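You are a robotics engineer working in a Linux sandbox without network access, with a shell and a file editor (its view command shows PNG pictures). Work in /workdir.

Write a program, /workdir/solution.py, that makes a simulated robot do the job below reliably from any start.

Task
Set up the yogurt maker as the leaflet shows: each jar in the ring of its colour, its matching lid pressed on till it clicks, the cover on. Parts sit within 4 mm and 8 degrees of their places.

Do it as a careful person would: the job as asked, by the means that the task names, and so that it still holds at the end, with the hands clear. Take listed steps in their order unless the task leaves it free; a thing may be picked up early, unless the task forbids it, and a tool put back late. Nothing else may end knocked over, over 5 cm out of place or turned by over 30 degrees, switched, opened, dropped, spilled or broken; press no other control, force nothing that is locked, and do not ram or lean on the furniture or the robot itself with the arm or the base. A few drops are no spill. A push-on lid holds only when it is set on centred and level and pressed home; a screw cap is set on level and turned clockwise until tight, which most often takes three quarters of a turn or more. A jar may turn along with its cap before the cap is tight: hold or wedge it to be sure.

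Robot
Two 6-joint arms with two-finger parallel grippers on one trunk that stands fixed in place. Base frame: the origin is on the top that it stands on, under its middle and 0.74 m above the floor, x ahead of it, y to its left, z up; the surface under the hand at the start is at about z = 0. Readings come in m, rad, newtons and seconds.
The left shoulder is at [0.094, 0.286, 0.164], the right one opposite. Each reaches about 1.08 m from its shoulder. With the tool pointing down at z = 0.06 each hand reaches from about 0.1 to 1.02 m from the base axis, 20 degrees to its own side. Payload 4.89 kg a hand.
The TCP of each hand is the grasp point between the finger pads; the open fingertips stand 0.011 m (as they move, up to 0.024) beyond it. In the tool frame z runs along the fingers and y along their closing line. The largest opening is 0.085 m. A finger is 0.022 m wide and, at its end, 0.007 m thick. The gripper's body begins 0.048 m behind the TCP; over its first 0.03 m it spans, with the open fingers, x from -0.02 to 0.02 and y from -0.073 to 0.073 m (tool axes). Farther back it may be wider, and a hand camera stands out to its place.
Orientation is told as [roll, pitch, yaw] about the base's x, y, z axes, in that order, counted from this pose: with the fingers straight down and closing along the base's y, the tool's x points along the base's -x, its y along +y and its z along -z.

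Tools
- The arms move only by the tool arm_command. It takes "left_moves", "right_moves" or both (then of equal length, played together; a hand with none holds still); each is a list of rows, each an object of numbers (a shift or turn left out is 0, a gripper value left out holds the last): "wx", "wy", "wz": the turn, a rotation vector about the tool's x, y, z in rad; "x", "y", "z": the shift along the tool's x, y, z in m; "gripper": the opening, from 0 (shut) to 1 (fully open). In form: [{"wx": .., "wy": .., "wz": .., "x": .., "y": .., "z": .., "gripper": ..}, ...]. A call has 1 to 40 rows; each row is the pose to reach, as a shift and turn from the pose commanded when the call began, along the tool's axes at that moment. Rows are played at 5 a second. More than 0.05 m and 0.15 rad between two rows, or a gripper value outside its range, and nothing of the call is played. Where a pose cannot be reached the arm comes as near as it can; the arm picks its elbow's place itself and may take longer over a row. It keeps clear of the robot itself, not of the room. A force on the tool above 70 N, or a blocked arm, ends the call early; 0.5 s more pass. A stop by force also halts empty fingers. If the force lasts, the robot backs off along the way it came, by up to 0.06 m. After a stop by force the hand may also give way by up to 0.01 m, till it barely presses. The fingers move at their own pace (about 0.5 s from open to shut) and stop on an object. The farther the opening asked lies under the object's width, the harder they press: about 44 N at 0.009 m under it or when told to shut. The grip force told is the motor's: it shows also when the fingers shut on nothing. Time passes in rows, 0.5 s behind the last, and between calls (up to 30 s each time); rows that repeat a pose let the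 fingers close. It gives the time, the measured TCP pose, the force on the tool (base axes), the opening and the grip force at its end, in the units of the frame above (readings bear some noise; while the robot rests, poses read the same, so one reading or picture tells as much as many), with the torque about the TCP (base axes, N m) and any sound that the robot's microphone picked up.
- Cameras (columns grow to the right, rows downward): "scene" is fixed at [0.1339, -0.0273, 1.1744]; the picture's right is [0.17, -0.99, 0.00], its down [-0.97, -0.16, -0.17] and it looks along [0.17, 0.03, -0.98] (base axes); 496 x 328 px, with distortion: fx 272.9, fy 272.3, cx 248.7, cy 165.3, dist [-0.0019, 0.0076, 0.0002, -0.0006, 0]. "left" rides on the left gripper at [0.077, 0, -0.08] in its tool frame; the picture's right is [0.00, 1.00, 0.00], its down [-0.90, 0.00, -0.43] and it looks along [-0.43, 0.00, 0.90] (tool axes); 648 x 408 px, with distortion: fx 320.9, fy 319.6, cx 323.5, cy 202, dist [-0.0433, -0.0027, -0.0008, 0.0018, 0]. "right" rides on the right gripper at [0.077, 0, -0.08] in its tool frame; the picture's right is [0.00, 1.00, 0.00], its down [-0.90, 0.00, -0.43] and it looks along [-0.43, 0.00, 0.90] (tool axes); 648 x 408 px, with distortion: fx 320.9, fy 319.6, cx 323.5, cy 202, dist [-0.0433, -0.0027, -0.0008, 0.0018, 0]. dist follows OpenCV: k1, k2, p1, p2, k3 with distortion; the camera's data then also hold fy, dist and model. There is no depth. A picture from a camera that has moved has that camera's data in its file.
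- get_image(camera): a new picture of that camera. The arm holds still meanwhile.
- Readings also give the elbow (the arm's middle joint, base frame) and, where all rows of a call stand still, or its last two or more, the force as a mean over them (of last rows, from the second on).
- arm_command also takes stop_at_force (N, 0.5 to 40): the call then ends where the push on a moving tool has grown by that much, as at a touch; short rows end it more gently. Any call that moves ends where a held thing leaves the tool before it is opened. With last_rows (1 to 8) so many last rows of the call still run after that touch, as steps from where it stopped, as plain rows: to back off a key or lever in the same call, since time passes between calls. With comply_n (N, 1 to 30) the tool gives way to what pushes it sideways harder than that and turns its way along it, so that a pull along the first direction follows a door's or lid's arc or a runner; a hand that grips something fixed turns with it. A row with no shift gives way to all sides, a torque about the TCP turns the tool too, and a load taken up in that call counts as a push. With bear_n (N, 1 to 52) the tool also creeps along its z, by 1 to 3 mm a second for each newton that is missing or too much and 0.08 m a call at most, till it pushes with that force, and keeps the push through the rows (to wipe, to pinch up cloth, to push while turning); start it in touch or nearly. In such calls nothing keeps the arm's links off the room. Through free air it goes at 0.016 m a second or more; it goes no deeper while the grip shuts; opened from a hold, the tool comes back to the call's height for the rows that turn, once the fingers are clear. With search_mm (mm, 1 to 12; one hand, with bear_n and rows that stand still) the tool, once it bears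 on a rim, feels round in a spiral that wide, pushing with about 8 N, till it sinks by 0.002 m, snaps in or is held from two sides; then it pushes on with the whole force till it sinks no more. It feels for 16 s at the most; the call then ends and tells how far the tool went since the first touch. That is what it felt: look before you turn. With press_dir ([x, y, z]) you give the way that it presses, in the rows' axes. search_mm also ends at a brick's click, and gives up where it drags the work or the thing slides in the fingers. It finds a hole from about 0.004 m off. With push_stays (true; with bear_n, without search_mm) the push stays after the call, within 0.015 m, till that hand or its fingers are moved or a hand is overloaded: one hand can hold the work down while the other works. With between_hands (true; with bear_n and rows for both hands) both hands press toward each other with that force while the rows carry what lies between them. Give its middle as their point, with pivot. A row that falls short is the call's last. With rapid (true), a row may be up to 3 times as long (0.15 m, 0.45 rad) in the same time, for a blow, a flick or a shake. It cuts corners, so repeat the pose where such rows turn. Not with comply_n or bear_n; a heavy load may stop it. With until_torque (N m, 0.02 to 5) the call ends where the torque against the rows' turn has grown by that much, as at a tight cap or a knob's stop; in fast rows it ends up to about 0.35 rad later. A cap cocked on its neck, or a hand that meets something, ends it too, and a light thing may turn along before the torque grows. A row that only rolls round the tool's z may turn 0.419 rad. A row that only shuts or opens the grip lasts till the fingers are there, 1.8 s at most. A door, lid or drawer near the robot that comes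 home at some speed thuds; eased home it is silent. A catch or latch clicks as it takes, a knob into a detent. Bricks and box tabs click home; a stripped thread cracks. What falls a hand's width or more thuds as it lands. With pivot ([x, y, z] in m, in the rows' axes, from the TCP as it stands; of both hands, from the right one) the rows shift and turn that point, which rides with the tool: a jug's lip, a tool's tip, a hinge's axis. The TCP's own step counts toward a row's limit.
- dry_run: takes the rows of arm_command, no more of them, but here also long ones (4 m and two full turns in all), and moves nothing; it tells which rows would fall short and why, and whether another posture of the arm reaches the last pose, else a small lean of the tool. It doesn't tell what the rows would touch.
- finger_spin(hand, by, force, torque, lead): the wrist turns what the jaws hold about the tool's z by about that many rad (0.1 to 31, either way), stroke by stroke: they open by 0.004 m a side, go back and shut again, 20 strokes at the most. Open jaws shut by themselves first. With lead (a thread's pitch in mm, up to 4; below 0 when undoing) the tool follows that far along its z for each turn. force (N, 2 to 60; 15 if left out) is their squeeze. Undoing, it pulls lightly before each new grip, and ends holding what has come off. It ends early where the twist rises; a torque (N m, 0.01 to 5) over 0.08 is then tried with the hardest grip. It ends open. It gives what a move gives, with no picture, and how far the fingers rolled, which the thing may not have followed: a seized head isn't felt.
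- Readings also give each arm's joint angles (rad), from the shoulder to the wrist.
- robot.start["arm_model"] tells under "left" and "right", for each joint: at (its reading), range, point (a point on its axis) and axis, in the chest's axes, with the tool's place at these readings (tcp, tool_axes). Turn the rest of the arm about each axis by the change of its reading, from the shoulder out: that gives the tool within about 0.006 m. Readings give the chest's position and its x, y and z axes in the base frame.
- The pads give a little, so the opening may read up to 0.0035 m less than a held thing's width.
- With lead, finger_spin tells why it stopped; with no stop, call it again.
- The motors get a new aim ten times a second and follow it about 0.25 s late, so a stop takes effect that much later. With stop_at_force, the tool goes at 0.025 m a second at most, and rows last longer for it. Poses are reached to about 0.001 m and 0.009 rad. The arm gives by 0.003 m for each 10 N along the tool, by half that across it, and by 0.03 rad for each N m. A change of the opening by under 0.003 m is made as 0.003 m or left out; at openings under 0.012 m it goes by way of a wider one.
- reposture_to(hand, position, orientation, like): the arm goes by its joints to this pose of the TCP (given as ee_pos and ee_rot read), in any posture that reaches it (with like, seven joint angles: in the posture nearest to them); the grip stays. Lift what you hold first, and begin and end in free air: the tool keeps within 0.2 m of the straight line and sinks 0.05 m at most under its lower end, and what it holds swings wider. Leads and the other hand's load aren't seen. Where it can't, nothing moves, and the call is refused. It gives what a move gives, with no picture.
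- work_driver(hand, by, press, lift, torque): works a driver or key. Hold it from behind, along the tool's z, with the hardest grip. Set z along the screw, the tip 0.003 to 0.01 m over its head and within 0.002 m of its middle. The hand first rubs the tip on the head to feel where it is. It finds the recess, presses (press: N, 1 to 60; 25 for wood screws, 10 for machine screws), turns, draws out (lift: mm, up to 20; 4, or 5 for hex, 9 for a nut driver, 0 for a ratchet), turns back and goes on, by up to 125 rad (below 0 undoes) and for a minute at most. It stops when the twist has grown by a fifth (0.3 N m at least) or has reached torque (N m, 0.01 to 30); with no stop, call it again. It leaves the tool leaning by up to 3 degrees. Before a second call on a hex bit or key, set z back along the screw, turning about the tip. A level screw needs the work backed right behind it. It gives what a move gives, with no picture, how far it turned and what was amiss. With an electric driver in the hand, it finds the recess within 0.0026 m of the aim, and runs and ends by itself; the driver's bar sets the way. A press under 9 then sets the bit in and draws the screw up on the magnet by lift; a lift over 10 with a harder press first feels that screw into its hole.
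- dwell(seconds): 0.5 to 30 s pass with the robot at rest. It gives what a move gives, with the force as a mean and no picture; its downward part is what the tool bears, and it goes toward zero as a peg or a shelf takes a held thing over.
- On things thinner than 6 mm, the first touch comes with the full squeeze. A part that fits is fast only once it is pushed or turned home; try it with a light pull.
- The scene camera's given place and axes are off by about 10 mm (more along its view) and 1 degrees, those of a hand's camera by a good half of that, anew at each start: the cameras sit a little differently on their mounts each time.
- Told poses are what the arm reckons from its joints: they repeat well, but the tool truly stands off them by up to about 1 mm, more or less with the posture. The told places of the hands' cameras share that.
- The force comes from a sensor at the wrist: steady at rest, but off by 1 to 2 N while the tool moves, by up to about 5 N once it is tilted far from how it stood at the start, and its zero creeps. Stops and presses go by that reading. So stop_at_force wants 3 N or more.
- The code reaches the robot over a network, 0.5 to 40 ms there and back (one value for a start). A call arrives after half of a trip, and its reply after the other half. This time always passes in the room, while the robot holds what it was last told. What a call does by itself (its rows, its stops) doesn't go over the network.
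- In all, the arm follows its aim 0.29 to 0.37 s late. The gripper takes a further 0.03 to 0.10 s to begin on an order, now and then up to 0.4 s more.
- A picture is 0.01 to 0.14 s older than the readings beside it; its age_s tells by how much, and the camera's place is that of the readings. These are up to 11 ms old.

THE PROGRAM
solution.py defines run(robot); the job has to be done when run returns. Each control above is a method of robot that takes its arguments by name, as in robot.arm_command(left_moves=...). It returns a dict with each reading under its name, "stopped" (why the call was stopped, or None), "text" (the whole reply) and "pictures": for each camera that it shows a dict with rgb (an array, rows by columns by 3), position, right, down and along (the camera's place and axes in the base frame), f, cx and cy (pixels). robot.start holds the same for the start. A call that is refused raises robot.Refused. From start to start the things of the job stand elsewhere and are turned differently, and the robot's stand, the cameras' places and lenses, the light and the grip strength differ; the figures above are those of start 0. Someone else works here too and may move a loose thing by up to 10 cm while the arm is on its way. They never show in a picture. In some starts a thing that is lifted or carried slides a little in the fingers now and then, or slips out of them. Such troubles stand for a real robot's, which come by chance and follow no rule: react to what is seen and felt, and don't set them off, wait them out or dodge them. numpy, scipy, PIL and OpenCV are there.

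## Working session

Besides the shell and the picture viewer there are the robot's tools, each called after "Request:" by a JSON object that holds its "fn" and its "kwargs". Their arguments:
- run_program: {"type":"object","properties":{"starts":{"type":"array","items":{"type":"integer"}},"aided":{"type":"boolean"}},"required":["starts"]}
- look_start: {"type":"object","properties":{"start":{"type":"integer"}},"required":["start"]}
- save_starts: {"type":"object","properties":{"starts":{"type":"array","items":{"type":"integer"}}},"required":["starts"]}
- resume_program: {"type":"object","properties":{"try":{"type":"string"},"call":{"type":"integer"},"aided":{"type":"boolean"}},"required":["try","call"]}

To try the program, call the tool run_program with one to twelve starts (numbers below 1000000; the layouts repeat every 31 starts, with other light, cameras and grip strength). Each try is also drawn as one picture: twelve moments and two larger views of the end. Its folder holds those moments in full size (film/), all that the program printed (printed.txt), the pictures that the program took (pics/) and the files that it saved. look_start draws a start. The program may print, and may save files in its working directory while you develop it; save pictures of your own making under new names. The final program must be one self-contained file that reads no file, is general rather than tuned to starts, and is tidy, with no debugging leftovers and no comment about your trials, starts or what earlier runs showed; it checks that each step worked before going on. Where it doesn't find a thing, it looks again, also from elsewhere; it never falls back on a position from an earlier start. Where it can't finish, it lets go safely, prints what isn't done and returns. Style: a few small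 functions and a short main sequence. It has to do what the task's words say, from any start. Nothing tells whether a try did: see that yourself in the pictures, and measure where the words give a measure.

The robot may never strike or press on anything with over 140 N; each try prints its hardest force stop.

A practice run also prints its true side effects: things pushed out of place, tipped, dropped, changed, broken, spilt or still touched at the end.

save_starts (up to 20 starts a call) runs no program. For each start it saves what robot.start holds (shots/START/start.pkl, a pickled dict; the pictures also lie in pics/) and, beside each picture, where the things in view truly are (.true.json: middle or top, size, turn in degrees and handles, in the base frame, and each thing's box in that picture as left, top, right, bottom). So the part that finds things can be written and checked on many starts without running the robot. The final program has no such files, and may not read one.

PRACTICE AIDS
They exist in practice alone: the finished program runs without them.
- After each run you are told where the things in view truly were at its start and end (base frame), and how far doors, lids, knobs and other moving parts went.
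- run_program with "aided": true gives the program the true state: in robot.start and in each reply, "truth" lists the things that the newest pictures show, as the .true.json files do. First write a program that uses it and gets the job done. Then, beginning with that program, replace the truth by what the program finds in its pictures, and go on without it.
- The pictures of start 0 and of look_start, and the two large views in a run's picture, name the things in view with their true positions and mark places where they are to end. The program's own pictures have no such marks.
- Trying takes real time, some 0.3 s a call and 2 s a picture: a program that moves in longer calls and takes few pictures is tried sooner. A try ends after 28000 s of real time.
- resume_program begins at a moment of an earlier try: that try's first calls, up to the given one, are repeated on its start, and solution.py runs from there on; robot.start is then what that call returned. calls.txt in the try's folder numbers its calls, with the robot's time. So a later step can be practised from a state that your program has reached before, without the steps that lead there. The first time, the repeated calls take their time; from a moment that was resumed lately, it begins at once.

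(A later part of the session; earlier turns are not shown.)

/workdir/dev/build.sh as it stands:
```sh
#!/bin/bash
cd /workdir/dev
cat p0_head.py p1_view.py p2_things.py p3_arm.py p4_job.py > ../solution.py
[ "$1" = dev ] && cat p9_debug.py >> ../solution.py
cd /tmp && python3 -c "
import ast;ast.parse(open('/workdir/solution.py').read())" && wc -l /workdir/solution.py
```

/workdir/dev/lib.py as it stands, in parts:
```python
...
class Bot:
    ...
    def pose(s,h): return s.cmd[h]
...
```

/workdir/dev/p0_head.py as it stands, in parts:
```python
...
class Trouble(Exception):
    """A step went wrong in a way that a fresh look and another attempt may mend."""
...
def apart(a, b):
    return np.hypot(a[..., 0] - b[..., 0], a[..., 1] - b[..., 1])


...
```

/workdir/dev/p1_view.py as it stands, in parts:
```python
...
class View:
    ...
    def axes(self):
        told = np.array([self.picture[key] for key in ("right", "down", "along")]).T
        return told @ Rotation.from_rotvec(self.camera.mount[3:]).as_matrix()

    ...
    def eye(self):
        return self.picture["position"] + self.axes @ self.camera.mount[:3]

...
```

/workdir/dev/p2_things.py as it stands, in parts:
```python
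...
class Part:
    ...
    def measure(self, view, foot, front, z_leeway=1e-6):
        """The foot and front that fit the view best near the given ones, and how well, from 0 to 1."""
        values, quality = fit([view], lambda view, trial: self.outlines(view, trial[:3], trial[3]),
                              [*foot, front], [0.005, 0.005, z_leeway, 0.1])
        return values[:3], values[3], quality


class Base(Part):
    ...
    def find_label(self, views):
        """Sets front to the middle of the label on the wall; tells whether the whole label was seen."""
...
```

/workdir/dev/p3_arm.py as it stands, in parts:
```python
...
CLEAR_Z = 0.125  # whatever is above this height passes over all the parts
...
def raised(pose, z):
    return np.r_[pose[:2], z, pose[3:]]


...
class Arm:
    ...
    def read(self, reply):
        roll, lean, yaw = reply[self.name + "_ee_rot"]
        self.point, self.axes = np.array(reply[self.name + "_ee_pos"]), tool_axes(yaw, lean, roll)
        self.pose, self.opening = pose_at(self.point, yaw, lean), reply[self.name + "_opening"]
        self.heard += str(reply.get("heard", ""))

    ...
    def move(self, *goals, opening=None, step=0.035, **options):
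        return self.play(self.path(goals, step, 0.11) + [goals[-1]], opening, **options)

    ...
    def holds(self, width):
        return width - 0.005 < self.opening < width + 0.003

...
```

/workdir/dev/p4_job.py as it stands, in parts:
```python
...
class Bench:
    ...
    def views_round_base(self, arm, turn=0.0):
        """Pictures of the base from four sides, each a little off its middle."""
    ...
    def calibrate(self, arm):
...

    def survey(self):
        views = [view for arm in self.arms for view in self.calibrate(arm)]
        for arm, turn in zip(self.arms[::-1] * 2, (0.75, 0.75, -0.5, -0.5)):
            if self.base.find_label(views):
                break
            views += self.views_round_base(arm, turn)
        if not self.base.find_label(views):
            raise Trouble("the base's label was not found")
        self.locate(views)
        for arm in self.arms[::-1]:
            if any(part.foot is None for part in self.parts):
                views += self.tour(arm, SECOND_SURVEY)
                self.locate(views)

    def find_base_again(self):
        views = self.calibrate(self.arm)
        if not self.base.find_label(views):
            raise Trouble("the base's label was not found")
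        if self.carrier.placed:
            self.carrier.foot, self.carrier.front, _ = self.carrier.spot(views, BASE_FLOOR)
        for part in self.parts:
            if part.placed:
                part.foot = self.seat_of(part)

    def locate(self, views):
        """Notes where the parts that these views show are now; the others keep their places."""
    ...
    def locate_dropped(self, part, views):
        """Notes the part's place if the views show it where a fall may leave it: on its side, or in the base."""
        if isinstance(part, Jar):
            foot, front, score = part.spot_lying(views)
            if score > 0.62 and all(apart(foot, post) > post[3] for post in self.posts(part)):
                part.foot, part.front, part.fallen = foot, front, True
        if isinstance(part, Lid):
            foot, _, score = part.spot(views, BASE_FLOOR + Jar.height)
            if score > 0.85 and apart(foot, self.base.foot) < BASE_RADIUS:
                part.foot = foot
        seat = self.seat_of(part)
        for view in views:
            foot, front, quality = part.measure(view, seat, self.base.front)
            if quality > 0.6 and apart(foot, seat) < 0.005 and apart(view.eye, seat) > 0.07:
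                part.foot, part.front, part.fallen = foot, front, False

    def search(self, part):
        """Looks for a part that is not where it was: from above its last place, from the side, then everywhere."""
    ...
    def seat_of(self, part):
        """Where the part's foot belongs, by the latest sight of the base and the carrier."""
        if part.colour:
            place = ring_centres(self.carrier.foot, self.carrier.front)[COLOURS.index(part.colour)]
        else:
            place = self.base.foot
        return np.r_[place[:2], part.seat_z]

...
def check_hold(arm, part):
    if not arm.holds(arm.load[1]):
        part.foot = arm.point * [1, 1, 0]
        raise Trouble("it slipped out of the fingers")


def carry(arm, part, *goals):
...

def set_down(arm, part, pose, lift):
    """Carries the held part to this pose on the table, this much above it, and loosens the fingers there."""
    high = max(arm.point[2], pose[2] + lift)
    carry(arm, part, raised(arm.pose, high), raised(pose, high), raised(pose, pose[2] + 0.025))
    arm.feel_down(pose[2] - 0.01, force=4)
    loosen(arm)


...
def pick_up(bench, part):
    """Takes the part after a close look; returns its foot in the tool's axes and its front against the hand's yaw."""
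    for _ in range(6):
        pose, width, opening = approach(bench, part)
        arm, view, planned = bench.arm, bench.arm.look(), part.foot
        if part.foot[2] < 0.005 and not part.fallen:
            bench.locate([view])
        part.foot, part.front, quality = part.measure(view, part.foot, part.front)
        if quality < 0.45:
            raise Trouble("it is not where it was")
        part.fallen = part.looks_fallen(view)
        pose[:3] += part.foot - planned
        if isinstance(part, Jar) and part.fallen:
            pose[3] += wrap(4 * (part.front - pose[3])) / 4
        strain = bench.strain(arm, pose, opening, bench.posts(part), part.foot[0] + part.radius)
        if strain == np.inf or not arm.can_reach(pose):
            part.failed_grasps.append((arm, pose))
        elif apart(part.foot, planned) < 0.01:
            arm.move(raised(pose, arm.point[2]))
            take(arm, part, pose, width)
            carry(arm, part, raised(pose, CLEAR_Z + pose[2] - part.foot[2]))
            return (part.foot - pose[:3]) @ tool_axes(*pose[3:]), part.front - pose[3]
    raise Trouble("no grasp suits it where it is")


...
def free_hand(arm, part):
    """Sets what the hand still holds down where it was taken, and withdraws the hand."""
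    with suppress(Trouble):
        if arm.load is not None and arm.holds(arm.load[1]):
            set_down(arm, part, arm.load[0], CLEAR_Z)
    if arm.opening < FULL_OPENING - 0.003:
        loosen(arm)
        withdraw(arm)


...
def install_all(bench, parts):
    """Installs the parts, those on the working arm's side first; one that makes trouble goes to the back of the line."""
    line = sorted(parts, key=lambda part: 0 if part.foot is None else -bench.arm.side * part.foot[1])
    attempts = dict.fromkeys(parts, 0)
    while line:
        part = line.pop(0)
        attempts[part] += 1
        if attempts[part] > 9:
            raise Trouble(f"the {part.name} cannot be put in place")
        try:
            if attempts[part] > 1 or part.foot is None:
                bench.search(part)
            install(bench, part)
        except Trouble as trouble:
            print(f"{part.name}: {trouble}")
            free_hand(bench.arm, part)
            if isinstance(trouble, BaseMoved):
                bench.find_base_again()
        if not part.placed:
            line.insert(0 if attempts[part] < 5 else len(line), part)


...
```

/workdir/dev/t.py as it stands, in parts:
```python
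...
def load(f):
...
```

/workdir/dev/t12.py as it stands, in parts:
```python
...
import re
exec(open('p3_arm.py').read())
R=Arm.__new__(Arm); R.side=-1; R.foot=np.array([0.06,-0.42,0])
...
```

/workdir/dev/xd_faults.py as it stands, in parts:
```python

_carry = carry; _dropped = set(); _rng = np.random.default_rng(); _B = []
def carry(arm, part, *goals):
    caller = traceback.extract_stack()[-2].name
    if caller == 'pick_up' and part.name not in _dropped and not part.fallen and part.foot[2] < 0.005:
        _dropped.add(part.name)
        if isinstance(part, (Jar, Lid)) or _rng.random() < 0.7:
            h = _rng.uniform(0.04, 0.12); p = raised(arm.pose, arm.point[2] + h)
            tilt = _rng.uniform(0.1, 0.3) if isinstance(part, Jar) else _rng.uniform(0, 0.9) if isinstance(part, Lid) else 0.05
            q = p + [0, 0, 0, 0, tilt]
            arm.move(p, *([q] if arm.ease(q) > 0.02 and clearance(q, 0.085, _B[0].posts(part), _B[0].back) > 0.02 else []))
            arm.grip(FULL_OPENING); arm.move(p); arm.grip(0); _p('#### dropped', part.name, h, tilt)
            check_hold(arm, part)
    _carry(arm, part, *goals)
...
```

View /workdir/dev/a.png

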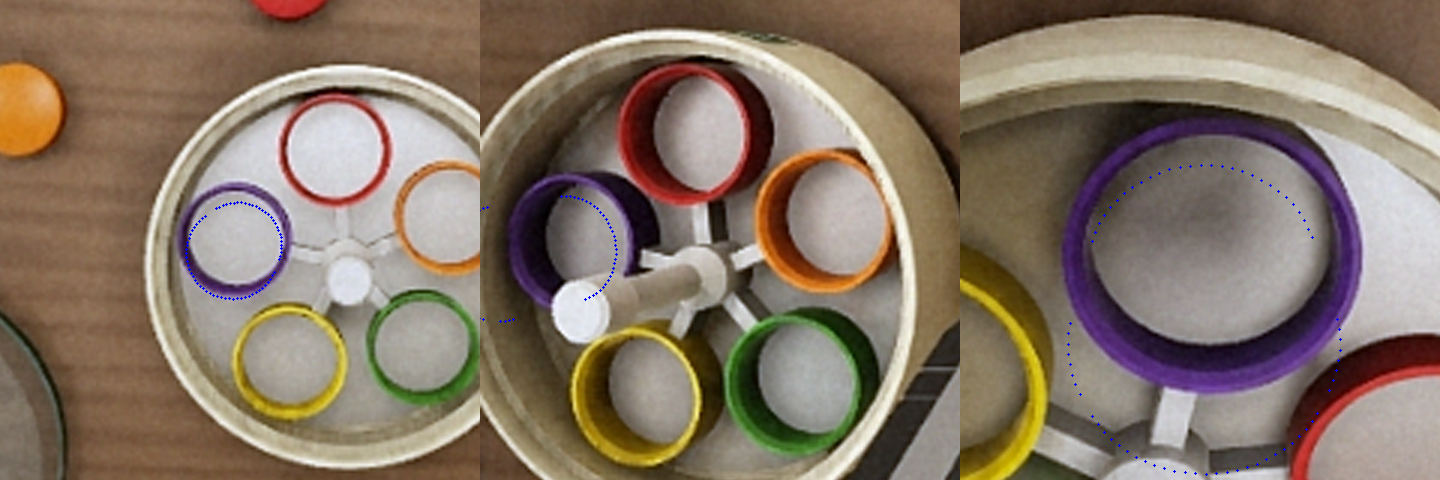

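```bash
cd /workdir/runs; cat 022_start42/printed.txt; grep -n -B16 -A6 "could not carry" 022_start42/log.txt | cut -c1-330 | head -60; grep -n "out of reach" 022_start42/log.txt | head -3 | cut -c1-600
```

```text
carrier: it slipped out of the fingers
purple jar: it slipped out of the fingers
yellow jar: it slipped out of the fingers
orange jar: it slipped out of the fingers
orange jar: it does not sit right
green jar: it slipped out of the fingers
red jar: it slipped out of the fingers
purple lid: it slipped out of the fingers
purple lid: the arm could not carry it there
purple lid: the arm could not carry it there
purple lid: the arm could not carry it there
purple lid: the arm could not carry it there
green lid: it slipped out of the fingers
yellow lid: it slipped out of the fingers
red lid: it slipped out of the fingers
orange lid: it slipped out of the fingers
purple lid: the arm could not carry it there
purple lid: the arm could not carry it there
purple lid: the arm could not carry it there
purple lid: the arm could not carry it there
Stopped: the purple lid cannot be put in place. Not in place: purple lid, cover.
681-   plan_grasp (purple lid) -> (left [ 0.1558 -0.3482  0.0253 -2.3562 -0.3   ] 0.054 0.07)
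682-   can_reach (left [ 0.1558 -0.3482  0.16   -2.3562 -0.3   ] [ 0.1558 -0.3482  0.0253 -2.3562 -0.3   ]) -> True
683-747.9 l travel<approach<pick_up<install [ 0.1879 -0.3498  0.1685 -2.105  -0.23  ] F [0.7, -0.1, -0.3] op 0.0704 
684-749.1 l travel<approach<pick_up<install [ 0.1561 -0.3482  0.1598 -2.356  -0.304 ] F [1.1, -0.3, -0.1] op 0.0704 
685-750.6 l travel<approach<pick_up [ 0.1558 -0.3483  0.064  -2.354  -0.302 ] F [0.6, -0.3, 0.2] op 0.0704 
686-  PIC 78 pick_up<install<install_all<install_all<run
687-   located red lid=[   2 -170] purple lid=[ 150 -354] yellow lid=[ 218 -222] green lid=[ 326 -306] orange lid=[ 188 -122] cover=[ 552 -404] label 69.0
688-   measure (purple lid [ 0.15  -0.354  0.   ] 0.0) -> ([ 0.152  -0.3518 -0.    ] 0.0 0.9167)
689-   rimrise purple lid 0.001
690-   can_reach (left [ 0.1557 -0.3481  0.0253 -2.3562 -0.3   ]) -> True
691-752.0 l pick_up<install<install_all [ 0.1557 -0.3484  0.0643 -2.354  -0.302 ] F [0.8, -0.5, 0.1] op 0.0704 
692-754.4 l take<pick_up<install [ 0.1564 -0.3474  0.025  -2.361  -0.295 ] F [1.2, 0.1, 0.4] op 0.0704 
693-755.5 l settle<take<pick_up [ 0.1556 -0.3483  0.0251 -2.361  -0.295 ] F [1.2, -0.3, -0.1] op 0.0704 
694-757.4 l grip<take<pick_up<install [ 0.1556 -0.3482  0.0252 -2.358  -0.3   ] F [1.7, 0.0, 0.4] op 0.0532 
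695-758.3 l carry<carry<pick_up [ 0.1553 -0.3478  0.0438 -2.358  -0.3   ] F [1.0, -0.2, -0.4] op 0.0532 {'left hand out of reach, approached as far as the arm can': "row 1 (row 1: the arm would meet the robot's body; short by 0.006 m an"}
696-759.4 l grip<carry<carry<pick_up [ 0.1556 -0.3479  0.0435 -2.358  -0.3   ] F [1.2, -0.4, -0.2] op 0.0532 
697:!!!! purple lid: the arm could not carry it there
698-760.2 l carry<carry<set_down [ 0.1556 -0.3479  0.0435 -2.358  -0.3   ] F [1.0, -0.4, -0.4] op 0.0532 {'left hand out of reach, approached as far as the arm can': "row 1 (row 1: the arm would meet the robot's body; short by 0.027 m an"}
699-761.3 l grip<carry<carry<set_down [ 0.1556 -0.348   0.0435 -2.358  -0.3   ] F [1.0, -0.3, -0.1] op 0.0532 
700-762.4 l grip<loosen<free_hand<install_all [ 0.1556 -0.3479  0.0435 -2.358  -0.3   ] F [1.0, -0.2, -0.2] op 0.0652 
701-763.2 l withdraw<free_hand<install_all [ 0.1556 -0.3479  0.0467 -2.358  -0.3   ] F [0.5, -0.8, -0.5] op 0.0652 {'left hand out of reach, approached as far as the arm can': "row 1 (row 1: the arm would meet the robot's body; short by 0.03 m and"}
702-764.3 l grip<withdraw<free_hand<install_all [ 0.1556 -0.3479  0.0466 -2.355  -0.3   ] F [0.6, -0.7, -0.5] op 0.0853 
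703-766.0 l travel<views_from<view_over [ 0.1554 -0.3475  0.1597 -2.358  -0.3   ] F [0.6, -0.4, -0.4] op 0.0853 
--
706-   located red lid=[   2 -170] purple lid=[ 152 -350] yellow lid=[ 218 -222] green lid=[ 326 -306] orange lid=[ 188 -120] cover=[ 552 -404] label 69.0
707-   measure (purple lid [ 0.3645 -0.0523  0.082 ] 1.2043) -> ([ 0.3645 -0.0523  0.082 ] 1.2043 0.0)
708-   plan_grasp (purple lid) -> (left [ 0.1558 -0.3462  0.0253 -2.3562 -0.3   ] 0.054 0.07)
709-   can_reach (left [ 0.1558 -0.3462  0.16   -2.3562 -0.3   ] [ 0.1558 -0.3462  0.0253 -2.3562 -0.3   ]) -> True
710-771.9 l travel<approach<pick_up<install [ 0.1554 -0.3457  0.1606 -2.358  -0.297 ] F [1.4, -0.2, -0.1] op 0.0704 
711-773.4 l travel<approach<pick_up [ 0.1559 -0.3472  0.063  -2.356  -0.297 ] F [0.7, 0.0, 0.2] op 0.0704 
712-  PIC 80 pick_up<install<install_all<install_all<run
713-   located red lid=[   2 -170] purple lid=[ 148 -352] yellow lid=[ 218 -222] green lid=[ 326 -306] orange lid=[ 188 -120] cover=[ 552 -404] label 69.0
714-   measure (purple lid [ 0.148 -0.352  0.   ] 0.0) -> ([ 0.1507 -0.3501 -0.    ] 0.0 0.9583)
715-   rimrise purple lid -0.004
716-   can_reach (left [ 0.1545 -0.3463  0.0253 -2.3562 -0.3   ]) -> True
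717-774.7 l pick_up<install<install_all [ 0.1549 -0.3464  0.0631 -2.356  -0.305 ] F [0.8, -0.3, 0.5] op 0.0704 
718-777.2 l take<pick_up<install [ 0.1542 -0.3463  0.0254 -2.36   -0.296 ] F [0.5, -0.4, 0.0] op 0.0704 
719-778.9 l grip<take<pick_up<install [ 0.1543 -0.3463  0.0258 -2.357  -0.297 ] F [0.8, -0.3, 0.3] op 0.0532 
720-779.8 l carry<carry<pick_up [ 0.1542 -0.3463  0.0458 -2.357  -0.297 ] F [1.1, -0.1, -0.5] op 0.0532 {'left hand out of reach, approached as far as the arm can': "row 1 (row 1: the arm would meet the robot's body; short by 0.005 m an"}
721-780.9 l grip<carry<carry<pick_up [ 0.1543 -0.3462  0.0459 -2.357  -0.297 ] F [1.3, -0.2, -0.4] op 0.0532 
722:!!!! purple lid: the arm could not carry it there
723-781.7 l carry<carry<set_down [ 0.1543 -0.3462  0.0458 -2.357  -0.297 ] F [0.7, -0.1, -0.3] op 0.0532 {'left hand out of reach, approached as far as the arm can': "row 1 (row 1: the arm would meet the robot's body; short by 0.026 m an"}
724-784.2 l feel_down<set_down<free_hand [ 0.1544 -0.3461  0.0257 -2.358  -0.297 ] F [0.9, -0.5, 1.0] op 0.0532 {'stopped in row 10 (left hand)': 'the force on the tool changed by as much as was asked; the commanded p', 'stopped': 'stopped in row 10 (left hand): the force on the tool changed'}
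725-785.5 l grip<loosen<set_down<free_hand [ 0.1544 -0.3461  0.0257 -2.357  -0.297 ] F [0.9, -0.3, 0.5] op 0.0652 
726-786.8 l grip<loosen<free_hand<install_all [ 0.1544 -0.346   0.0257 -2.357  -0.297 ] F [0.7, -0.4, 0.3] op 0.0772 
727-788.6 l withdraw<free_hand<install_all [ 0.1546 -0.3461  0.1755 -2.357  -0.297 ] F [0.9, -0.1, -0.6] op 0.0772 
728-790.3 l grip<withdraw<free_hand<install_all [ 0.1547 -0.3461  0.1755 -2.357  -0.297 ] F [0.9, -0.4, -0.4] op 0.0853 
--
731-   located red lid=[   2 -170] purple lid=[ 152 -350] yellow lid=[ 218 -222] green lid=[ 326 -306] orange lid=[ 188 -118] cover=[ 552 -404] label 69.0
732-   measure (purple lid [ 0.3645 -0.0523  0.082 ] 1.2043) -> ([ 0.3645 -0.0523  0.082 ] 1.2043 0.0)
733-   plan_grasp (purple lid) -> (left [ 0.1558 -0.3462  0.0253 -2.3562 -0.3   ] 0.054 0.07)
734-   can_reach (left [ 0.1558 -0.3462  0.16   -2.3562 -0.3   ] [ 0.1558 -0.3462  0.0253 -2.3562 -0.3   ]) -> True
735-796.2 l travel<approach<pick_up<install [ 0.1556 -0.3465  0.1601 -2.353  -0.302 ] F [1.8, -0.5, 0.3] op 0.07 
736-797.7 l travel<approach<pick_up [ 0.1554 -0.3464  0.0634 -2.361  -0.302 ] F [0.7, -0.1, -0.3] op 0.07 
737-  PIC 82 pick_up<install<install_all<install_all<run
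738-   located red lid=[   2 -170] purple lid=[ 148 -352] yellow lid=[ 218 -222] green lid=[ 326 -306] orange lid=[ 188 -118] cover=[ 552 -404] label 69.0
739-   measure (purple lid [ 0.148 -0.352  0.   ] 0.0) -> ([ 0.1506 -0.3495 -0.    ] 0.0 0.9167)
740-   rimrise purple lid 0.002
741-   can_reach (left [ 0.1544 -0.3457  0.0253 -2.3562 -0.3   ]) -> True
742-799.0 l pick_up<install<install_all [ 0.1546 -0.3455  0.0636 -2.353  -0.302 ] F [0.9, -0.5, 0.2] op 0.07 
695:758.3 l carry<carry<pick_up [ 0.1553 -0.3478  0.0438 -2.358  -0.3   ] F [1.0, -0.2, -0.4] op 0.0532 {'left hand out of reach, approached as far as the arm can': "row 1 (row 1: the arm would meet the robot's body; short by 0.006 m an"}
698:760.2 l carry<carry<set_down [ 0.1556 -0.3479  0.0435 -2.358  -0.3   ] F [1.0, -0.4, -0.4] op 0.0532 {'left hand out of reach, approached as far as the arm can': "row 1 (row 1: the arm would meet the robot's body; short by 0.027 m an"}
701:763.2 l withdraw<free_hand<install_all [ 0.1556 -0.3479  0.0467 -2.358  -0.3   ] F [0.5, -0.8, -0.5] op 0.0652 {'left hand out of reach, approached as far as the arm can': "row 1 (row 1: the arm would meet the robot's body; short by 0.03 m and"}
```

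```bash
cd /workdir/runs; grep -n -A40 "base is not where" 022_start61/log.txt | cut -c1-230 | head -60
```

```text
790:!!!! green lid: the base is not where it was
791-884.9 l carry<carry<set_down [ 0.2698  0.0486  0.047  -0.784   0.002 ] F [0.4, 0.0, -1.0] op 0.0536 
792-887.6 l feel_down<set_down<free_hand [ 0.2705  0.0483  0.0221 -0.782   0.004 ] F [0.0, -0.2, 0.2] op 0.0536 {'stopped in row 11 (left hand)': 'the force on the tool changed by as much as was asked; the commanded p', 'stopped':
793-888.7 l grip<loosen<set_down<free_hand [ 0.2705  0.0483  0.022  -0.782   0.004 ] F [0.0, 0.0, -0.3] op 0.0663 
794-889.8 l grip<loosen<free_hand<install_all [ 0.2705  0.0484  0.022  -0.782   0.002 ] F [0.3, -0.1, -0.6] op 0.0785 
795-891.7 l withdraw<free_hand<install_all [ 0.2695  0.0482  0.1751 -0.782   0.002 ] F [0.4, 0.1, -0.8] op 0.0785 
796-892.8 l grip<withdraw<free_hand<install_all [ 0.2696  0.0482  0.1751 -0.782   0.002 ] F [0.7, -0.1, -0.9] op 0.0851 
797-894.9 l travel<views_from<tour<calibrate [0.3696 0.3992 0.4404 0.002  0.421 ] F [0.7, -0.7, -0.7] op 0.0851 
798-  PIC 82 views_from<tour<calibrate<find_base_again<install_all
799-896.6 l travel<views_from<tour<calibrate [ 0.2984  0.1003  0.4588 -0.005   0.438 ] F [0.7, -0.5, -0.7] op 0.0851 
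800-  PIC 83 views_from<tour<calibrate<find_base_again<install_all
801-898.6 l travel<views_from<tour<calibrate [ 0.2813 -0.2399  0.3394  0.      0.438 ] F [0.1, 0.2, 0.3] op 0.0851 
802-  PIC 84 views_from<tour<calibrate<find_base_again<install_all
803-901.7 l travel<views_from<views_round_base<calibrate [ 0.5408 -0.0017  0.1954 -2.59    0.038 ] F [-0.1, -1.2, -0.3] op 0.0851 
804-902.8 l travel<views_from<views_round_base<calibrate [ 0.5498  0.0175  0.1807 -2.853   0.009 ] F [0.4, -0.5, -0.9] op 0.0851 
805-  PIC 85 views_from<views_round_base<calibrate<find_base_again<install_all
806-904.9 l travel<views_from<views_round_base<calibrate [ 0.3551  0.1297  0.1805 -1.323   0.002 ] F [0.6, -0.6, -0.7] op 0.0851 
807-  PIC 86 views_from<views_round_base<calibrate<find_base_again<install_all
808-907.0 l travel<views_from<views_round_base<calibrate [0.3113 0.0589 0.1801 0.213  0.    ] F [0.4, -0.2, -0.7] op 0.0851 
809-  PIC 87 views_from<views_round_base<calibrate<find_base_again<install_all
810-909.1 l travel<views_from<views_round_base<calibrate [ 0.4986 -0.0655  0.1806  1.746   0.003 ] F [0.0, 0.1, -0.7] op 0.0851 
811-  PIC 88 views_from<views_round_base<calibrate<find_base_again<install_all
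812-   calibrate (. base) -> ([0.4328 0.0331 0.    ] 0.8511)
813-   find_label (base) -> False
814-!!!! Stopped: the base's label was not found. Not in place: red lid, purple lid, yellow lid, green lid, orange lid, cover.
815-911.9 l travel<park<run<run [ 0.2601  0.2863  0.6194 -0.002   0.002 ] F [-0.1, -0.6, -0.9] op 0.0851 
816-914.2 l travel<park<run<run [-0.1229  0.2641  0.6207 -1.847   0.005 ] F [0.6, -0.1, -0.3] op 0.0851 
```

```bash
cd /workdir/runs; for f in */log.txt; do grep -q "slipped" $f && { echo "== $f"; grep -B4 "!!!!.*slipped" $f | grep -v "^--" | awk '/#### dropped/{skip=1} {buf=buf"\n"substr($0,1,200)} /!!!!/{if(!skip)print buf; buf="";skip=0}'; }; done | head -150
```

```text
== 009_start11/log.txt

175.9 l settle<take<pick_up [ 0.3232  0.0959  0.0449 -0.391  -0.002 ] F [-0.4, 1.1, 0.1] op 0.0684 
177.5 l grip<take<pick_up<install [ 0.3232  0.0952  0.0453 -0.393  -0.005 ] F [-1.3, 0.9, -0.1] op 0.0516 
179.0 l carry<take<pick_up [ 0.3231  0.0948  0.1699 -0.392   0.002 ] F [-1.1, 1.2, -0.1] op 0.0 {'stopped in row 6 (left hand)': 'the held thing left the tool; the commanded pose is now the measured o
180.0 l grip<carry<take<pick_up [ 0.3231  0.0948  0.1698 -0.393   0.005 ] F [-1.0, 0.8, -0.2] op 0.0 
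!!!! green jar: it slipped out of the fingers
== 010_start0/log.txt

315.7 l grip<take<pick_up<install [ 0.2838 -0.2622  0.0222 -1.178   0.007 ] F [-0.1, -0.4, 0.7] op 0.0536 
317.6 l carry<take<pick_up [ 0.2833 -0.2631  0.1468 -1.178   0.002 ] F [0.1, -0.3, -0.2] op 0.0536 
319.4 l carry<insert<install [ 0.3141 -0.16    0.1467 -0.668   0.002 ] F [-0.3, 0.0, 0.1] op 0.0 {'heard': 'thud', 'stopped in row 7 (left hand)': 'the held thing left the tool; the commanded pose is 
320.5 l grip<carry<insert<install [ 0.3141 -0.1599  0.1467 -0.667   0.002 ] F [-0.1, 0.0, 0.2] op 0.0 
!!!! green lid: it slipped out of the fingers
== 010_start38/log.txt

100.0 r take<pick_up<install [0.2402 0.3498 0.045  1.18   0.001 ] F [0.8, 0.3, 0.1] op 0.0681 
101.9 r grip<take<pick_up<install [0.24   0.3498 0.0452 1.175  0.002 ] F [0.0, 0.4, 0.4] op 0.0515 
103.7 r carry<take<pick_up [ 0.2397  0.3499  0.1698  1.182  -0.002 ] F [0.6, 0.3, -0.4] op 0.0012 {'stopped in row 6 (right hand)': 'the held thing left the tool; the commanded pose is now the measure
104.7 r grip<carry<take<pick_up [ 0.2398  0.3499  0.1698  1.183  -0.002 ] F [0.8, 0.0, -0.6] op 0.0 
!!!! purple jar: it slipped out of the fingers
== 011_start37/log.txt

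197.1 r take<pick_up<install [0.1754 0.0609 0.0447 1.18   0.005 ] F [-0.7, -0.1, 1.5] op 0.068 
198.5 r grip<take<pick_up<install [0.1746 0.0608 0.045  1.18   0.004 ] F [0.8, 0.6, 0.3] op 0.0515 
199.9 r carry<take<pick_up [ 0.1749  0.0606  0.1569  1.18   -0.002 ] F [0.5, 0.1, -0.1] op 0.0 {'stopped in row 5 (right hand)': 'the held thing left the tool; the commanded pose is now the measured o
200.9 r grip<carry<take<pick_up [0.175  0.0605 0.1568 1.18   0.    ] F [-0.2, 0.2, 0.1] op 0.0 
!!!! orange jar: it slipped out of the fingers
== 011_start39/log.txt

348.2 r grip<take<pick_up<install [0.1414 0.0463 0.0223 1.183  0.    ] F [0.2, 0.1, 3.2] op 0.0536 
350.0 r carry<take<pick_up [0.1405 0.0449 0.1462 1.183  0.    ] F [0.6, 0.2, -0.3] op 0.0536 
352.1 r carry<insert<install [ 0.2227  0.1588  0.1474  1.471  -0.002 ] F [-0.1, -0.1, 0.2] op 0.0 {'heard': 'thud', 'stopped in row 6 (right hand)': 'the held thing left the tool; the commanded pose i
353.1 r grip<carry<insert<install [ 0.2227  0.159   0.1474  1.471  -0.002 ] F [-0.3, 0.3, 0.3] op 0.0 
!!!! orange lid: it slipped out of the fingers
== 011_start43/log.txt

153.8 r take<pick_up<install [ 0.3391  0.2926  0.045   1.18   -0.007 ] F [0.3, -0.4, 0.4] op 0.0684 
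155.0 r grip<take<pick_up<install [ 0.3391  0.2924  0.0453  1.18   -0.007 ] F [0.3, 0.3, 2.1] op 0.052 
156.6 r carry<take<pick_up [ 0.3398  0.2929  0.1619  1.171  -0.002 ] F [0.6, 0.2, -0.4] op 0.0 {'stopped in row 5 (right hand)': 'the held thing left the tool; the commanded pose is now the measured o
157.6 r grip<carry<take<pick_up [0.3398 0.2929 0.1618 1.171  0.    ] F [0.3, 0.0, -0.5] op 0.0 
!!!! yellow jar: it slipped out of the fingers
== 011_start46/log.txt

203.6 l settle<take<pick_up [ 0.1688 -0.0412  0.0443 -1.179   0.    ] F [0.1, 0.4, 0.7] op 0.0684 
205.4 l grip<take<pick_up<install [ 0.1687 -0.041   0.0445 -1.18   -0.002 ] F [-0.3, -0.2, 0.2] op 0.0512 
206.9 l carry<take<pick_up [ 0.169  -0.0424  0.1697 -1.18   -0.004 ] F [0.2, 0.2, -0.1] op 0.0 {'stopped in row 6 (left hand)': 'the held thing left the tool; the commanded pose is now the measured o'
208.0 l grip<carry<take<pick_up [ 0.1692 -0.0426  0.1698 -1.18   -0.002 ] F [-0.2, 0.3, -0.3] op 0.0 
!!!! orange jar: it slipped out of the fingers
== 011_start47/log.txt

194.5 r settle<take<pick_up [ 0.1221  0.1617  0.0449  1.173  -0.002 ] F [-0.6, -0.3, 0.2] op 0.0684 
196.1 r grip<take<pick_up<install [0.1222 0.1617 0.0453 1.173  0.    ] F [-0.8, -0.4, 0.6] op 0.0517 
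197.4 r carry<take<pick_up [ 0.1226  0.1625  0.1435  1.183  -0.005 ] F [-0.4, 0.5, 0.0] op 0.0 {'stopped in row 5 (right hand)': 'the held thing left the tool; the commanded pose is now the measured o
198.4 r grip<carry<take<pick_up [ 0.1226  0.1625  0.1435  1.183  -0.001 ] F [-0.7, 0.0, -0.1] op 0.0 
!!!! green jar: it slipped out of the fingers
== 011_start48/log.txt

435.9 r settle<take<pick_up [ 0.4973 -0.3392  0.092   0.     -0.004 ] F [-0.2, -0.5, 0.8] op 0.0474 
437.7 r grip<take<pick_up<install [ 0.4974 -0.3394  0.0923  0.002   0.    ] F [0.0, 0.0, 0.4] op 0.0317 
439.3 r carry<take<pick_up [ 0.4968 -0.3396  0.217   0.002  -0.002 ] F [-0.2, -0.5, -0.2] op 0.0 {'stopped in row 6 (right hand)': 'the held thing left the tool; the commanded pose is now the measured
440.3 r grip<carry<take<pick_up [ 0.4968 -0.3393  0.2172  0.002  -0.003 ] F [-0.3, -0.2, -0.5] op 0.0 
!!!! cover: it slipped out of the fingers
== 011_start49/log.txt

239.2 r settle<take<pick_up [0.322  0.1795 0.0448 0.782  0.003 ] F [0.8, -0.1, 0.4] op 0.0684 
240.8 r grip<take<pick_up<install [0.3218 0.1794 0.045  0.789  0.003 ] F [0.4, -0.1, -0.3] op 0.0513 
242.6 r carry<take<pick_up [ 0.3221  0.1789  0.1698  0.785  -0.005 ] F [-0.1, -0.4, -0.5] op 0.0 {'stopped in row 6 (right hand)': 'the held thing left the tool; the commanded pose is now the measured
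243.6 r grip<carry<take<pick_up [ 0.3222  0.1789  0.1697  0.788  -0.005 ] F [-0.3, -0.3, -0.6] op 0.0 
!!!! orange jar: it slipped out of the fingers
== 016_start39/log.txt

317.2 l settle<take<set_right [0.2378 0.009  0.022  0.002  0.97  ] F [1.2, 0.0, 3.0] op 0.0648 
318.4 l grip<take<set_right<_run [0.2379 0.009  0.0222 0.002  0.97  ] F [1.0, -0.3, 3.5] op 0.0527 
320.5 l carry<set_down<set_right [0.2302 0.0091 0.0701 0.     0.374 ] F [0.5, -0.3, 0.3] op 0.0 {'stopped in row 8 (left hand)': 'the held thing left the tool; the commanded pose is now the measured o
321.6 l grip<carry<set_down<set_right [0.2301 0.0093 0.0699 0.     0.374 ] F [0.6, -0.2, 0.7] op 0.0 
!!!! yellow lid it slipped out of the fingers
== 021_start51/log.txt

416.0 l settle<take<pick_up [ 0.4731 -0.2369  0.0922 -0.785   0.    ] F [0.6, 0.6, -0.1] op 0.0473 
417.7 l grip<take<pick_up<install [ 0.473  -0.2368  0.0923 -0.787   0.    ] F [0.6, 0.2, 0.0] op 0.0315 
419.2 l carry<pick_up<install [ 0.473  -0.2369  0.2023 -0.786   0.003 ] F [0.3, 0.4, -0.5] op 0.0 {'stopped in row 5 (left hand)': 'the held thing left the tool; the commanded pose is now the measured
420.3 l grip<carry<pick_up<install [ 0.4731 -0.237   0.2026 -0.786   0.005 ] F [0.5, 0.2, -0.4] op 0.0 
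!!!! cover: it slipped out of the fingers
== 022_start42/log.txt
== 022_start52/log.txt
== 022_start57/log.txt
== 022_start61/log.txt

159.5 r take<set_right<install [ 0.1589  0.2198  0.0293  0.002  -0.609 ] F [0.8, -1.5, -0.5] op 0.0633 
161.3 r grip<take<set_right<install [ 0.1588  0.2197  0.0296  0.007  -0.613 ] F [0.6, -1.6, -0.1] op 0.0511 
163.0 r carry<carry<set_down [ 0.1622  0.2203  0.0787  0.003  -0.25  ] F [-0.1, -0.5, -0.2] op 0.0 {'stopped in row 6 (right hand)': 'the held thing left the tool; the commanded pose is now the measur
164.1 r grip<carry<carry<set_down [ 0.1625  0.2203  0.0787  0.002  -0.25  ] F [-0.1, -0.2, 0.0] op 0.0 
!!!! purple jar: it slipped out of the fingers

180.0 r take<pick_up<install [ 0.1867  0.2704  0.029   0.51   -0.003 ] F [-0.6, 0.0, 0.2] op 0.0684 
181.8 r grip<take<pick_up<install [ 0.1867  0.2704  0.0293  0.51   -0.003 ] F [-0.1, 0.1, 0.2] op 0.0511 
183.3 r carry<carry<pick_up [ 0.1874  0.2699  0.1515  0.518  -0.004 ] F [-0.3, -0.3, -0.6] op 0.0 {'stopped in row 6 (right hand)': 'the held thing left the tool; the commanded pose is now the measure
184.4 r grip<carry<carry<pick_up [ 0.1874  0.2699  0.1516  0.518  -0.004 ] F [0.0, -0.1, -0.8] op 0.0 
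!!!! purple jar: it slipped out of the fingers

359.2 r take<pick_up<install [0.2594 0.2194 0.0446 1.173  0.    ] F [0.0, 0.2, -0.4] op 0.0684 
360.9 r grip<take<pick_up<install [0.2594 0.2193 0.0448 1.178  0.002 ] F [-0.3, 0.2, -0.3] op 0.0517 
362.9 r carry<carry<pick_up [0.2586 0.2194 0.1702 1.178  0.    ] F [-0.3, -0.2, -0.2] op 0.0025 {'heard': 'thud', 'stopped in row 6 (right hand)': 'the held thing left the tool; the commanded pose is 
363.9 r grip<carry<carry<pick_up [0.2587 0.2195 0.17   1.178  0.    ] F [-0.1, -0.2, -0.3] op 0.0 
!!!! green jar: it slipped out of the fingers

626.2 l settle<take<pick_up [ 0.38    0.3401  0.0456  0.     -0.003 ] F [0.1, -0.5, -0.4] op 0.068 
628.0 l grip<take<pick_up<install [0.3801 0.34   0.0458 0.     0.    ] F [-0.1, -0.3, -0.3] op 0.0511 
629.5 l carry<carry<pick_up [ 0.3802  0.3413  0.1617  0.     -0.002 ] F [0.2, -0.3, -0.6] op 0.0 {'stopped in row 5 (left hand)': 'the held thing left the tool; the commanded pose is now the measured 
630.6 l grip<carry<carry<pick_up [0.3804 0.3413 0.1616 0.     0.    ] F [0.2, -0.5, -0.7] op 0.0 
!!!! red jar: it slipped out of the fingers
```

```bash
cd /workdir/dev; python3 - <<'E'
import re
s=open('p4_job.py').read()
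def rep(a,b):
    global s
    assert s.count(a)==1,a
    s=s.replace(a,b)
rep('''    def survey(self):
        views = [view for arm in self.arms for view in self.calibrate(arm)]
        for arm, turn in zip(self.arms[::-1] * 2, (0.75, 0.75, -0.5, -0.5)):
            if self.base.find_label(views):
                break
            views += self.views_round_base(arm, turn)
        if not self.base.find_label(views):
            raise Trouble("the base's label was not found")
        self.locate(views)
''','''    def find_base(self):
        """Finds the base and its label, with both arms; returns the views that were taken for it."""
        views = [view for arm in self.arms for view in self.calibrate(arm)]
        for arm, turn in zip(self.arms[::-1] * 2, (0.75, 0.75, -0.5, -0.5)):
            if self.base.find_label(views):
                return views
            views += self.views_round_base(arm, turn)
        if not self.base.find_label(views):
            raise Trouble("the base's label was not found")
        return views

    def survey(self):
        views = self.find_base()
        self.locate(views)
''')
rep('''        views = self.calibrate(self.arm)
        if not self.base.find_label(views):
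            raise Trouble("the base's label was not found")
        if self.carrier.placed:''','''        views = self.find_base()
        if self.carrier.placed:''')
rep('''        seat = self.seat_of(part)
        for view in views:
            foot, front, quality = part.measure(view, seat, self.base.front)
            if quality > 0.6 and apart(foot, seat) < 0.005 and apart(view.eye, seat) > 0.07:
                part.foot, part.front, part.fallen = foot, front, False
''','''        seat = self.seat_of(part)
        for view in views:
            if part.foot is None and apart(view.eye, seat) > 0.25 * view.eye[2]:  # from above, an empty ring looks like a jar
                foot, front, quality = part.measure(view, seat, self.base.front)
                if quality > 0.6 and apart(foot, seat) < 0.005:
                    part.foot, part.front = foot, front
''')
rep('''            carry(arm, part, raised(pose, CLEAR_Z + pose[2] - part.foot[2]))
            return''','''            lift(arm, part, CLEAR_Z + pose[2] - part.foot[2])
            return''')
rep('''def set_down(arm, part, pose, lift):
    """Carries the held part to this pose on the table, this much above it, and loosens the fingers there."""
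    high = max(arm.point[2], pose[2] + lift)
''','''def lift(arm, part, z):
    """Lifts the held part straight up; where the robot's own body is in the way, first back along the fingers."""
    if not arm.move(raised(arm.pose, z), step=0.03) and arm.holds(arm.load[1]):
        back = arm.pose - np.r_[0.04 * arm.axes[:, 2], 0, 0]
        carry(arm, part, back, raised(back, z))
    check_hold(arm, part)


def set_down(arm, part, pose, rise):
    """Carries the held part to this pose on the table, this much above it, and loosens the fingers there."""
    high = max(arm.point[2], pose[2] + rise)
''')
rep('''        if arm.load is not None and arm.holds(arm.load[1]):
            set_down''','''        if arm.load is not None and arm.holds(arm.load[1]):
            part.failed_grasps.append((arm, arm.load[0]))
            set_down''')
rep("attempts[part] > 9:","attempts[part] > 12:")
rep("attempts[part] < 5 else","attempts[part] < 4 else")
open('p4_job.py','w').write(s)
s=open('p3_arm.py').read()
rep("width - 0.005 < self.opening < width + 0.003","abs(self.opening - width) < 0.005")
open('p3_arm.py','w').write(s)
E
grep -n "stopped in row . .*left the tool" /workdir/runs/*/log.txt | cut -c1-160 | awk '{print $1,$3,$(NF-8),$0}' | grep -o "op [0-9.]*" | sort | uniq -c
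```

```text
     18 op 0.0
      1 op 0.0012
      1 op 0.0025
```

```bash
cd /workdir/dev; ./build.sh && cp ../solution.py cand_023.py; ./build.sh dev; cat xd_faults.py >> ../solution.py; python3 - <<'E'
s=open('/workdir/solution.py').read()
# the injected drop hooks the lift
s=s.replace('''_carry = carry; _dropped = set(); _rng = np.random.default_rng(); _B = []
def carry(arm, part, *goals):''','''_carry = lift; _dropped = set(); _rng = np.random.default_rng(); _B = []
def lift(arm, part, *goals):''')
open('/workdir/solution.py','w').write(s)
x=open('/workdir/dev/xd_faults.py').read()
x=x.replace('_carry = carry;','_carry = lift;').replace('def carry(','def lift(')
open('/workdir/dev/xd_faults.py','w').write(x)
E
tail -25 ../solution.py | head -6
```

```text
1139 /workdir/solution.py
1192 /workdir/solution.py
def run(robot):
    try: _run(robot)
    finally: pickle.dump(dict(log=_V), open('log.pkl', 'wb'))

_carry = lift; _dropped = set(); _rng = np.random.default_rng(); _B = []
def lift(arm, part, *goals):
```

Request:
{"fn": "run_program", "kwargs": {"starts": [42,61,62,63]}}

```text
start 42: the program ran to its end; ended at 1050 s after 729 calls; force stops 0; side effects: none; picture: runs/023_start42/film.png
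truly, at the start (base frame, m): yogurt maker base middle [0.413, -0.091, 0.029], turned 160.0 degrees; jar carrier middle [0.472, 0.306, 0.039], turned 97.0 degrees; strawberry yogurt jar middle [0.149, -0.036, 0.033], turned 2.0 degrees; blueberry yogurt jar middle [0.306, 0.289, 0.033], turned 63.0 degrees; lemon yogurt jar middle [0.445, 0.125, 0.033], turned 82.0 degrees; kiwi yogurt jar middle [0.323, 0.095, 0.033], turned -91.0 degrees; peach yogurt jar middle [0.204, 0.105, 0.033], turned -120.0 degrees; dome cover middle [0.552, -0.403, 0.043], turned -89.0 degrees; red jar lid middle [0.074, -0.132, 0.007], turned 58.0 degrees; purple jar lid middle [0.188, -0.39, 0.007], turned -39.0 degrees; yellow jar lid middle [0.219, -0.218, 0.007], turned -48.0 degrees; green jar lid middle [0.327, -0.306, 0.007], turned -77.0 degrees; orange jar lid middle [0.189, -0.121, 0.007], turned -9.0 degrees; leaflet middle [0.699, -0.043, 0.133], turned -94.0 degrees
truly, at the end (base frame, m): yogurt maker base middle [0.413, -0.091, 0.029], turned 160.0 degrees; jar carrier middle [0.416, -0.086, 0.065], turned 159.0 degrees; strawberry yogurt jar middle [0.437, -0.033, 0.059], turned -174.0 degrees; blueberry yogurt jar middle [0.365, -0.052, 0.059], turned -73.0 degrees; lemon yogurt jar middle [0.361, -0.127, 0.059], turned -7.0 degrees; kiwi yogurt jar middle [0.431, -0.152, 0.059], turned -51.0 degrees; peach yogurt jar middle [0.477, -0.095, 0.059], turned 55.0 degrees; dome cover middle [0.413, -0.091, 0.093], turned -44.0 degrees; red jar lid middle [0.437, -0.033, 0.089], turned 147.0 degrees; purple jar lid middle [0.365, -0.052, 0.089], turned 66.0 degrees; yellow jar lid middle [0.361, -0.127, 0.089], turned 62.0 degrees; green jar lid middle [0.431, -0.152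, 0.089], turned -85.0 degrees; orange jar lid middle [0.477, -0.095, 0.089], turned 57.0 degrees
carrier: it slipped out of the fingers
purple jar: it slipped out of the fingers
yellow jar: it slipped out of the fingers
orange jar: it slipped out of the fingers
green jar: it slipped out of the fingers
red jar: it slipped out of the fingers
purple lid: it slipped out of the fingers
purple lid: the fingers missed it
green lid: it slipped out of the fingers
yellow lid: it slipped out of the fingers
red lid: it slipped out of the fingers
orange lid: it slipped out of the fingers
cover: it slipped out of the fingers
The yogurt maker is set up.

start 61: the program ran to its end; ended at 1286 s after 873 calls; force stops 0; side effects: none; picture: runs/023_start61/film.png
truly, at the start (base frame, m): yogurt maker base middle [0.434, 0.033, 0.029], turned 4.0 degrees; jar carrier middle [0.394, 0.443, 0.039], turned 17.0 degrees; strawberry yogurt jar middle [0.021, 0.138, 0.033], turned 161.0 degrees; blueberry yogurt jar middle [0.184, 0.32, 0.033], turned -24.0 degrees; lemon yogurt jar middle [0.506, 0.233, 0.033], turned -179.0 degrees; peach yogurt jar middle [0.136, 0.099, 0.033], turned 137.0 degrees; dome cover middle [0.484, -0.209, 0.043], turned -89.0 degrees; red jar lid middle [0.254, -0.115, 0.007], turned -52.0 degrees; purple jar lid middle [0.255, -0.224, 0.007], turned 8.0 degrees; yellow jar lid middle [0.135, -0.276, 0.007], turned 120.0 degrees; green jar lid middle [0.259, 0.061, 0.007], turned -110.0 degrees; orange jar lid middle [0.076, -0.105, 0.007], turned 107.0 degrees; leaflet middle [0.715, 0.039, 0.133], turned -88.0 degrees
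truly, at the end (base frame, m): yogurt maker base middle [0.434, 0.033, 0.029], turned 4.0 degrees; jar carrier middle [0.434, 0.027, 0.065], turned 4.0 degrees; strawberry yogurt jar middle [0.437, -0.03, 0.059], turned 86.0 degrees; blueberry yogurt jar middle [0.494, 0.018, 0.059], turned -148.0 degrees; lemon yogurt jar middle [0.468, 0.086, 0.059], turned 109.0 degrees; kiwi yogurt jar middle [0.393, 0.081, 0.059], turned 71.0 degrees; peach yogurt jar middle [0.374, 0.009, 0.059], turned -145.0 degrees; dome cover middle [0.433, 0.033, 0.093], turned -152.0 degrees; red jar lid middle [0.437, -0.03, 0.089], turned -6.0 degrees; purple jar lid middle [0.494, 0.018, 0.089], turned -25.0 degrees; yellow jar lid middle [0.468, 0.086, 0.089], turned -44.0 degrees; green jar lid middle [0.393, 0.081, 0.089], turned -114.0 degrees; orange jar lid middle [0.374, 0.009, 0.089], turned -36.0 degrees
carrier: it slipped out of the fingers
purple jar: it slipped out of the fingers
purple jar: it slipped out of the fingers
green jar: it slipped out of the fingers
yellow jar: it slipped out of the fingers
red jar: it slipped out of the fingers
orange jar: it slipped out of the fingers
(fault) base belief shifted before red lid
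green lid: no hand can get at it
green lid: no hand can get at it
green lid: no hand can get at it
green lid: no hand can get at it
orange lid: it slipped out of the fingers
orange lid: the base is not where it was
red lid: it slipped out of the fingers
purple lid: it slipped out of the fingers
yellow lid: it slipped out of the fingers
green lid: it slipped out of the fingers
(fault) base belief shifted before cover
cover: it slipped out of the fingers
cover: the base is not where it was
The yogurt maker is set up.

start 62: the program ran to its end; ended at 1111 s after 737 calls; force stops 0; side effects: none; picture: runs/023_start62/film.png
truly, at the start (base frame, m): yogurt maker base middle [0.328, 0.01, 0.029], turned -91.0 degrees; jar carrier middle [0.481, 0.264, 0.039], turned 89.0 degrees; strawberry yogurt jar middle [0.331, 0.215, 0.033], turned -102.0 degrees; blueberry yogurt jar middle [0.338, 0.438, 0.033], turned 142.0 degrees; lemon yogurt jar middle [0.201, 0.362, 0.033], turned -81.0 degrees; kiwi yogurt jar middle [0.094, 0.175, 0.033], turned -178.0 degrees; peach yogurt jar middle [0.147, 0.046, 0.033], turned -122.0 degrees; dome cover middle [0.486, -0.279, 0.043], turned -87.0 degrees; red jar lid middle [0.274, -0.151, 0.007], turned -154.0 degrees; yellow jar lid middle [0.229, -0.37, 0.007], turned 50.0 degrees; green jar lid middle [0.284, -0.261, 0.007], turned -4.0 degrees; orange jar lid middle [0.147, -0.055, 0.007], turned -113.0 degrees; leaflet middle [0.712, -0.026, 0.133], turned -91.0 degrees
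truly, at the end (base frame, m): yogurt maker base middle [0.328, 0.01, 0.029], turned -91.0 degrees; jar carrier middle [0.322, 0.011, 0.065], turned -92.0 degrees; strawberry yogurt jar middle [0.265, 0.013, 0.059], turned -51.0 degrees; blueberry yogurt jar middle [0.306, -0.048, 0.059], turned -61.0 degrees; lemon yogurt jar middle [0.378, -0.028, 0.059], turned 164.0 degrees; kiwi yogurt jar middle [0.381, 0.045, 0.059], turned -63.0 degrees; peach yogurt jar middle [0.31, 0.072, 0.059], turned -129.0 degrees; dome cover middle [0.328, 0.011, 0.093], turned -87.0 degrees; red jar lid middle [0.265, 0.013, 0.089], turned -173.0 degrees; purple jar lid middle [0.306, -0.048, 0.089], turned 43.0 degrees; yellow jar lid middle [0.378, -0.028, 0.089], turned 169.0 degrees; green jar lid middle [0.381, 0.045, 0.089], turned 95.0 degrees; orange jar lid middle [0.31, 0.072, 0.089], turned -34.0 degrees
purple jar: it slipped out of the fingers
yellow jar: it slipped out of the fingers
yellow jar: there is no room to set it right
red jar: it slipped out of the fingers
green jar: it slipped out of the fingers
orange jar: it slipped out of the fingers
(fault) base belief shifted before red lid
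yellow lid: it slipped out of the fingers
yellow lid: the base is not where it was
purple lid: it slipped out of the fingers
green lid: it slipped out of the fingers
red lid: it slipped out of the fingers
orange lid: it slipped out of the fingers
The yogurt maker is set up.

start 63: the program ran to its end; ended at 868 s after 596 calls; force stops 0; side effects: none; picture: runs/023_start63/film.png
truly, at the start (base frame, m): yogurt maker base middle [0.325, 0.024, 0.029], turned -91.0 degrees; jar carrier middle [0.527, 0.364, 0.039], turned 27.0 degrees; strawberry yogurt jar middle [0.103, 0.064, 0.033], turned -99.0 degrees; blueberry yogurt jar middle [0.323, 0.316, 0.033], turned 78.0 degrees; lemon yogurt jar middle [0.197, 0.402, 0.033], turned 56.0 degrees; kiwi yogurt jar middle [0.273, 0.221, 0.033], turned 160.0 degrees; peach yogurt jar middle [0.519, 0.097, 0.033], turned -116.0 degrees; dome cover middle [0.42, -0.276, 0.043], turned -99.0 degrees; red jar lid middle [0.049, -0.15, 0.007], turned -138.0 degrees; purple jar lid middle [0.095, -0.266, 0.007], turned -164.0 degrees; yellow jar lid middle [0.247, -0.181, 0.007], turned 42.0 degrees; green jar lid middle [0.397, -0.467, 0.007], turned -50.0 degrees; orange jar lid middle [0.519, -0.006, 0.007], turned -139.0 degrees; leaflet middle [0.709, -0.022, 0.133], turned -92.0 degrees
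truly, at the end (base frame, m): yogurt maker base middle [0.325, 0.024, 0.029], turned -91.0 degrees; jar carrier middle [0.319, 0.025, 0.065], turned -92.0 degrees; strawberry yogurt jar middle [0.263, 0.027, 0.059], turned -107.0 degrees; blueberry yogurt jar middle [0.304, -0.034, 0.059], turned -146.0 degrees; lemon yogurt jar middle [0.375, -0.014, 0.059], turned 62.0 degrees; kiwi yogurt jar middle [0.377, 0.06, 0.059], turned 116.0 degrees; peach yogurt jar middle [0.307, 0.085, 0.059], turned 59.0 degrees; dome cover middle [0.324, 0.024, 0.093], turned -55.0 degrees; red jar lid middle [0.263, 0.027, 0.089], turned 107.0 degrees; purple jar lid middle [0.304, -0.034, 0.089], turned 150.0 degrees; yellow jar lid middle [0.375, -0.014, 0.089], turned 71.0 degrees; green jar lid middle [0.377, 0.06, 0.089], turned 4.0 degrees; orange jar lid middle [0.307, 0.085, 0.089], turned 147.0 degrees
carrier: it slipped out of the fingers
yellow jar: it slipped out of the fingers
purple jar: it slipped out of the fingers
green jar: it slipped out of the fingers
orange jar: it slipped out of the fingers
orange jar: it slipped out of the fingers
red jar: it slipped out of the fingers
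orange lid: it slipped out of the fingers
red lid: it slipped out of the fingers
yellow lid: it slipped out of the fingers
purple lid: it slipped out of the fingers
green lid: it slipped out of the fingers
cover: it slipped out of the fingers
The yogurt maker is set up.
```

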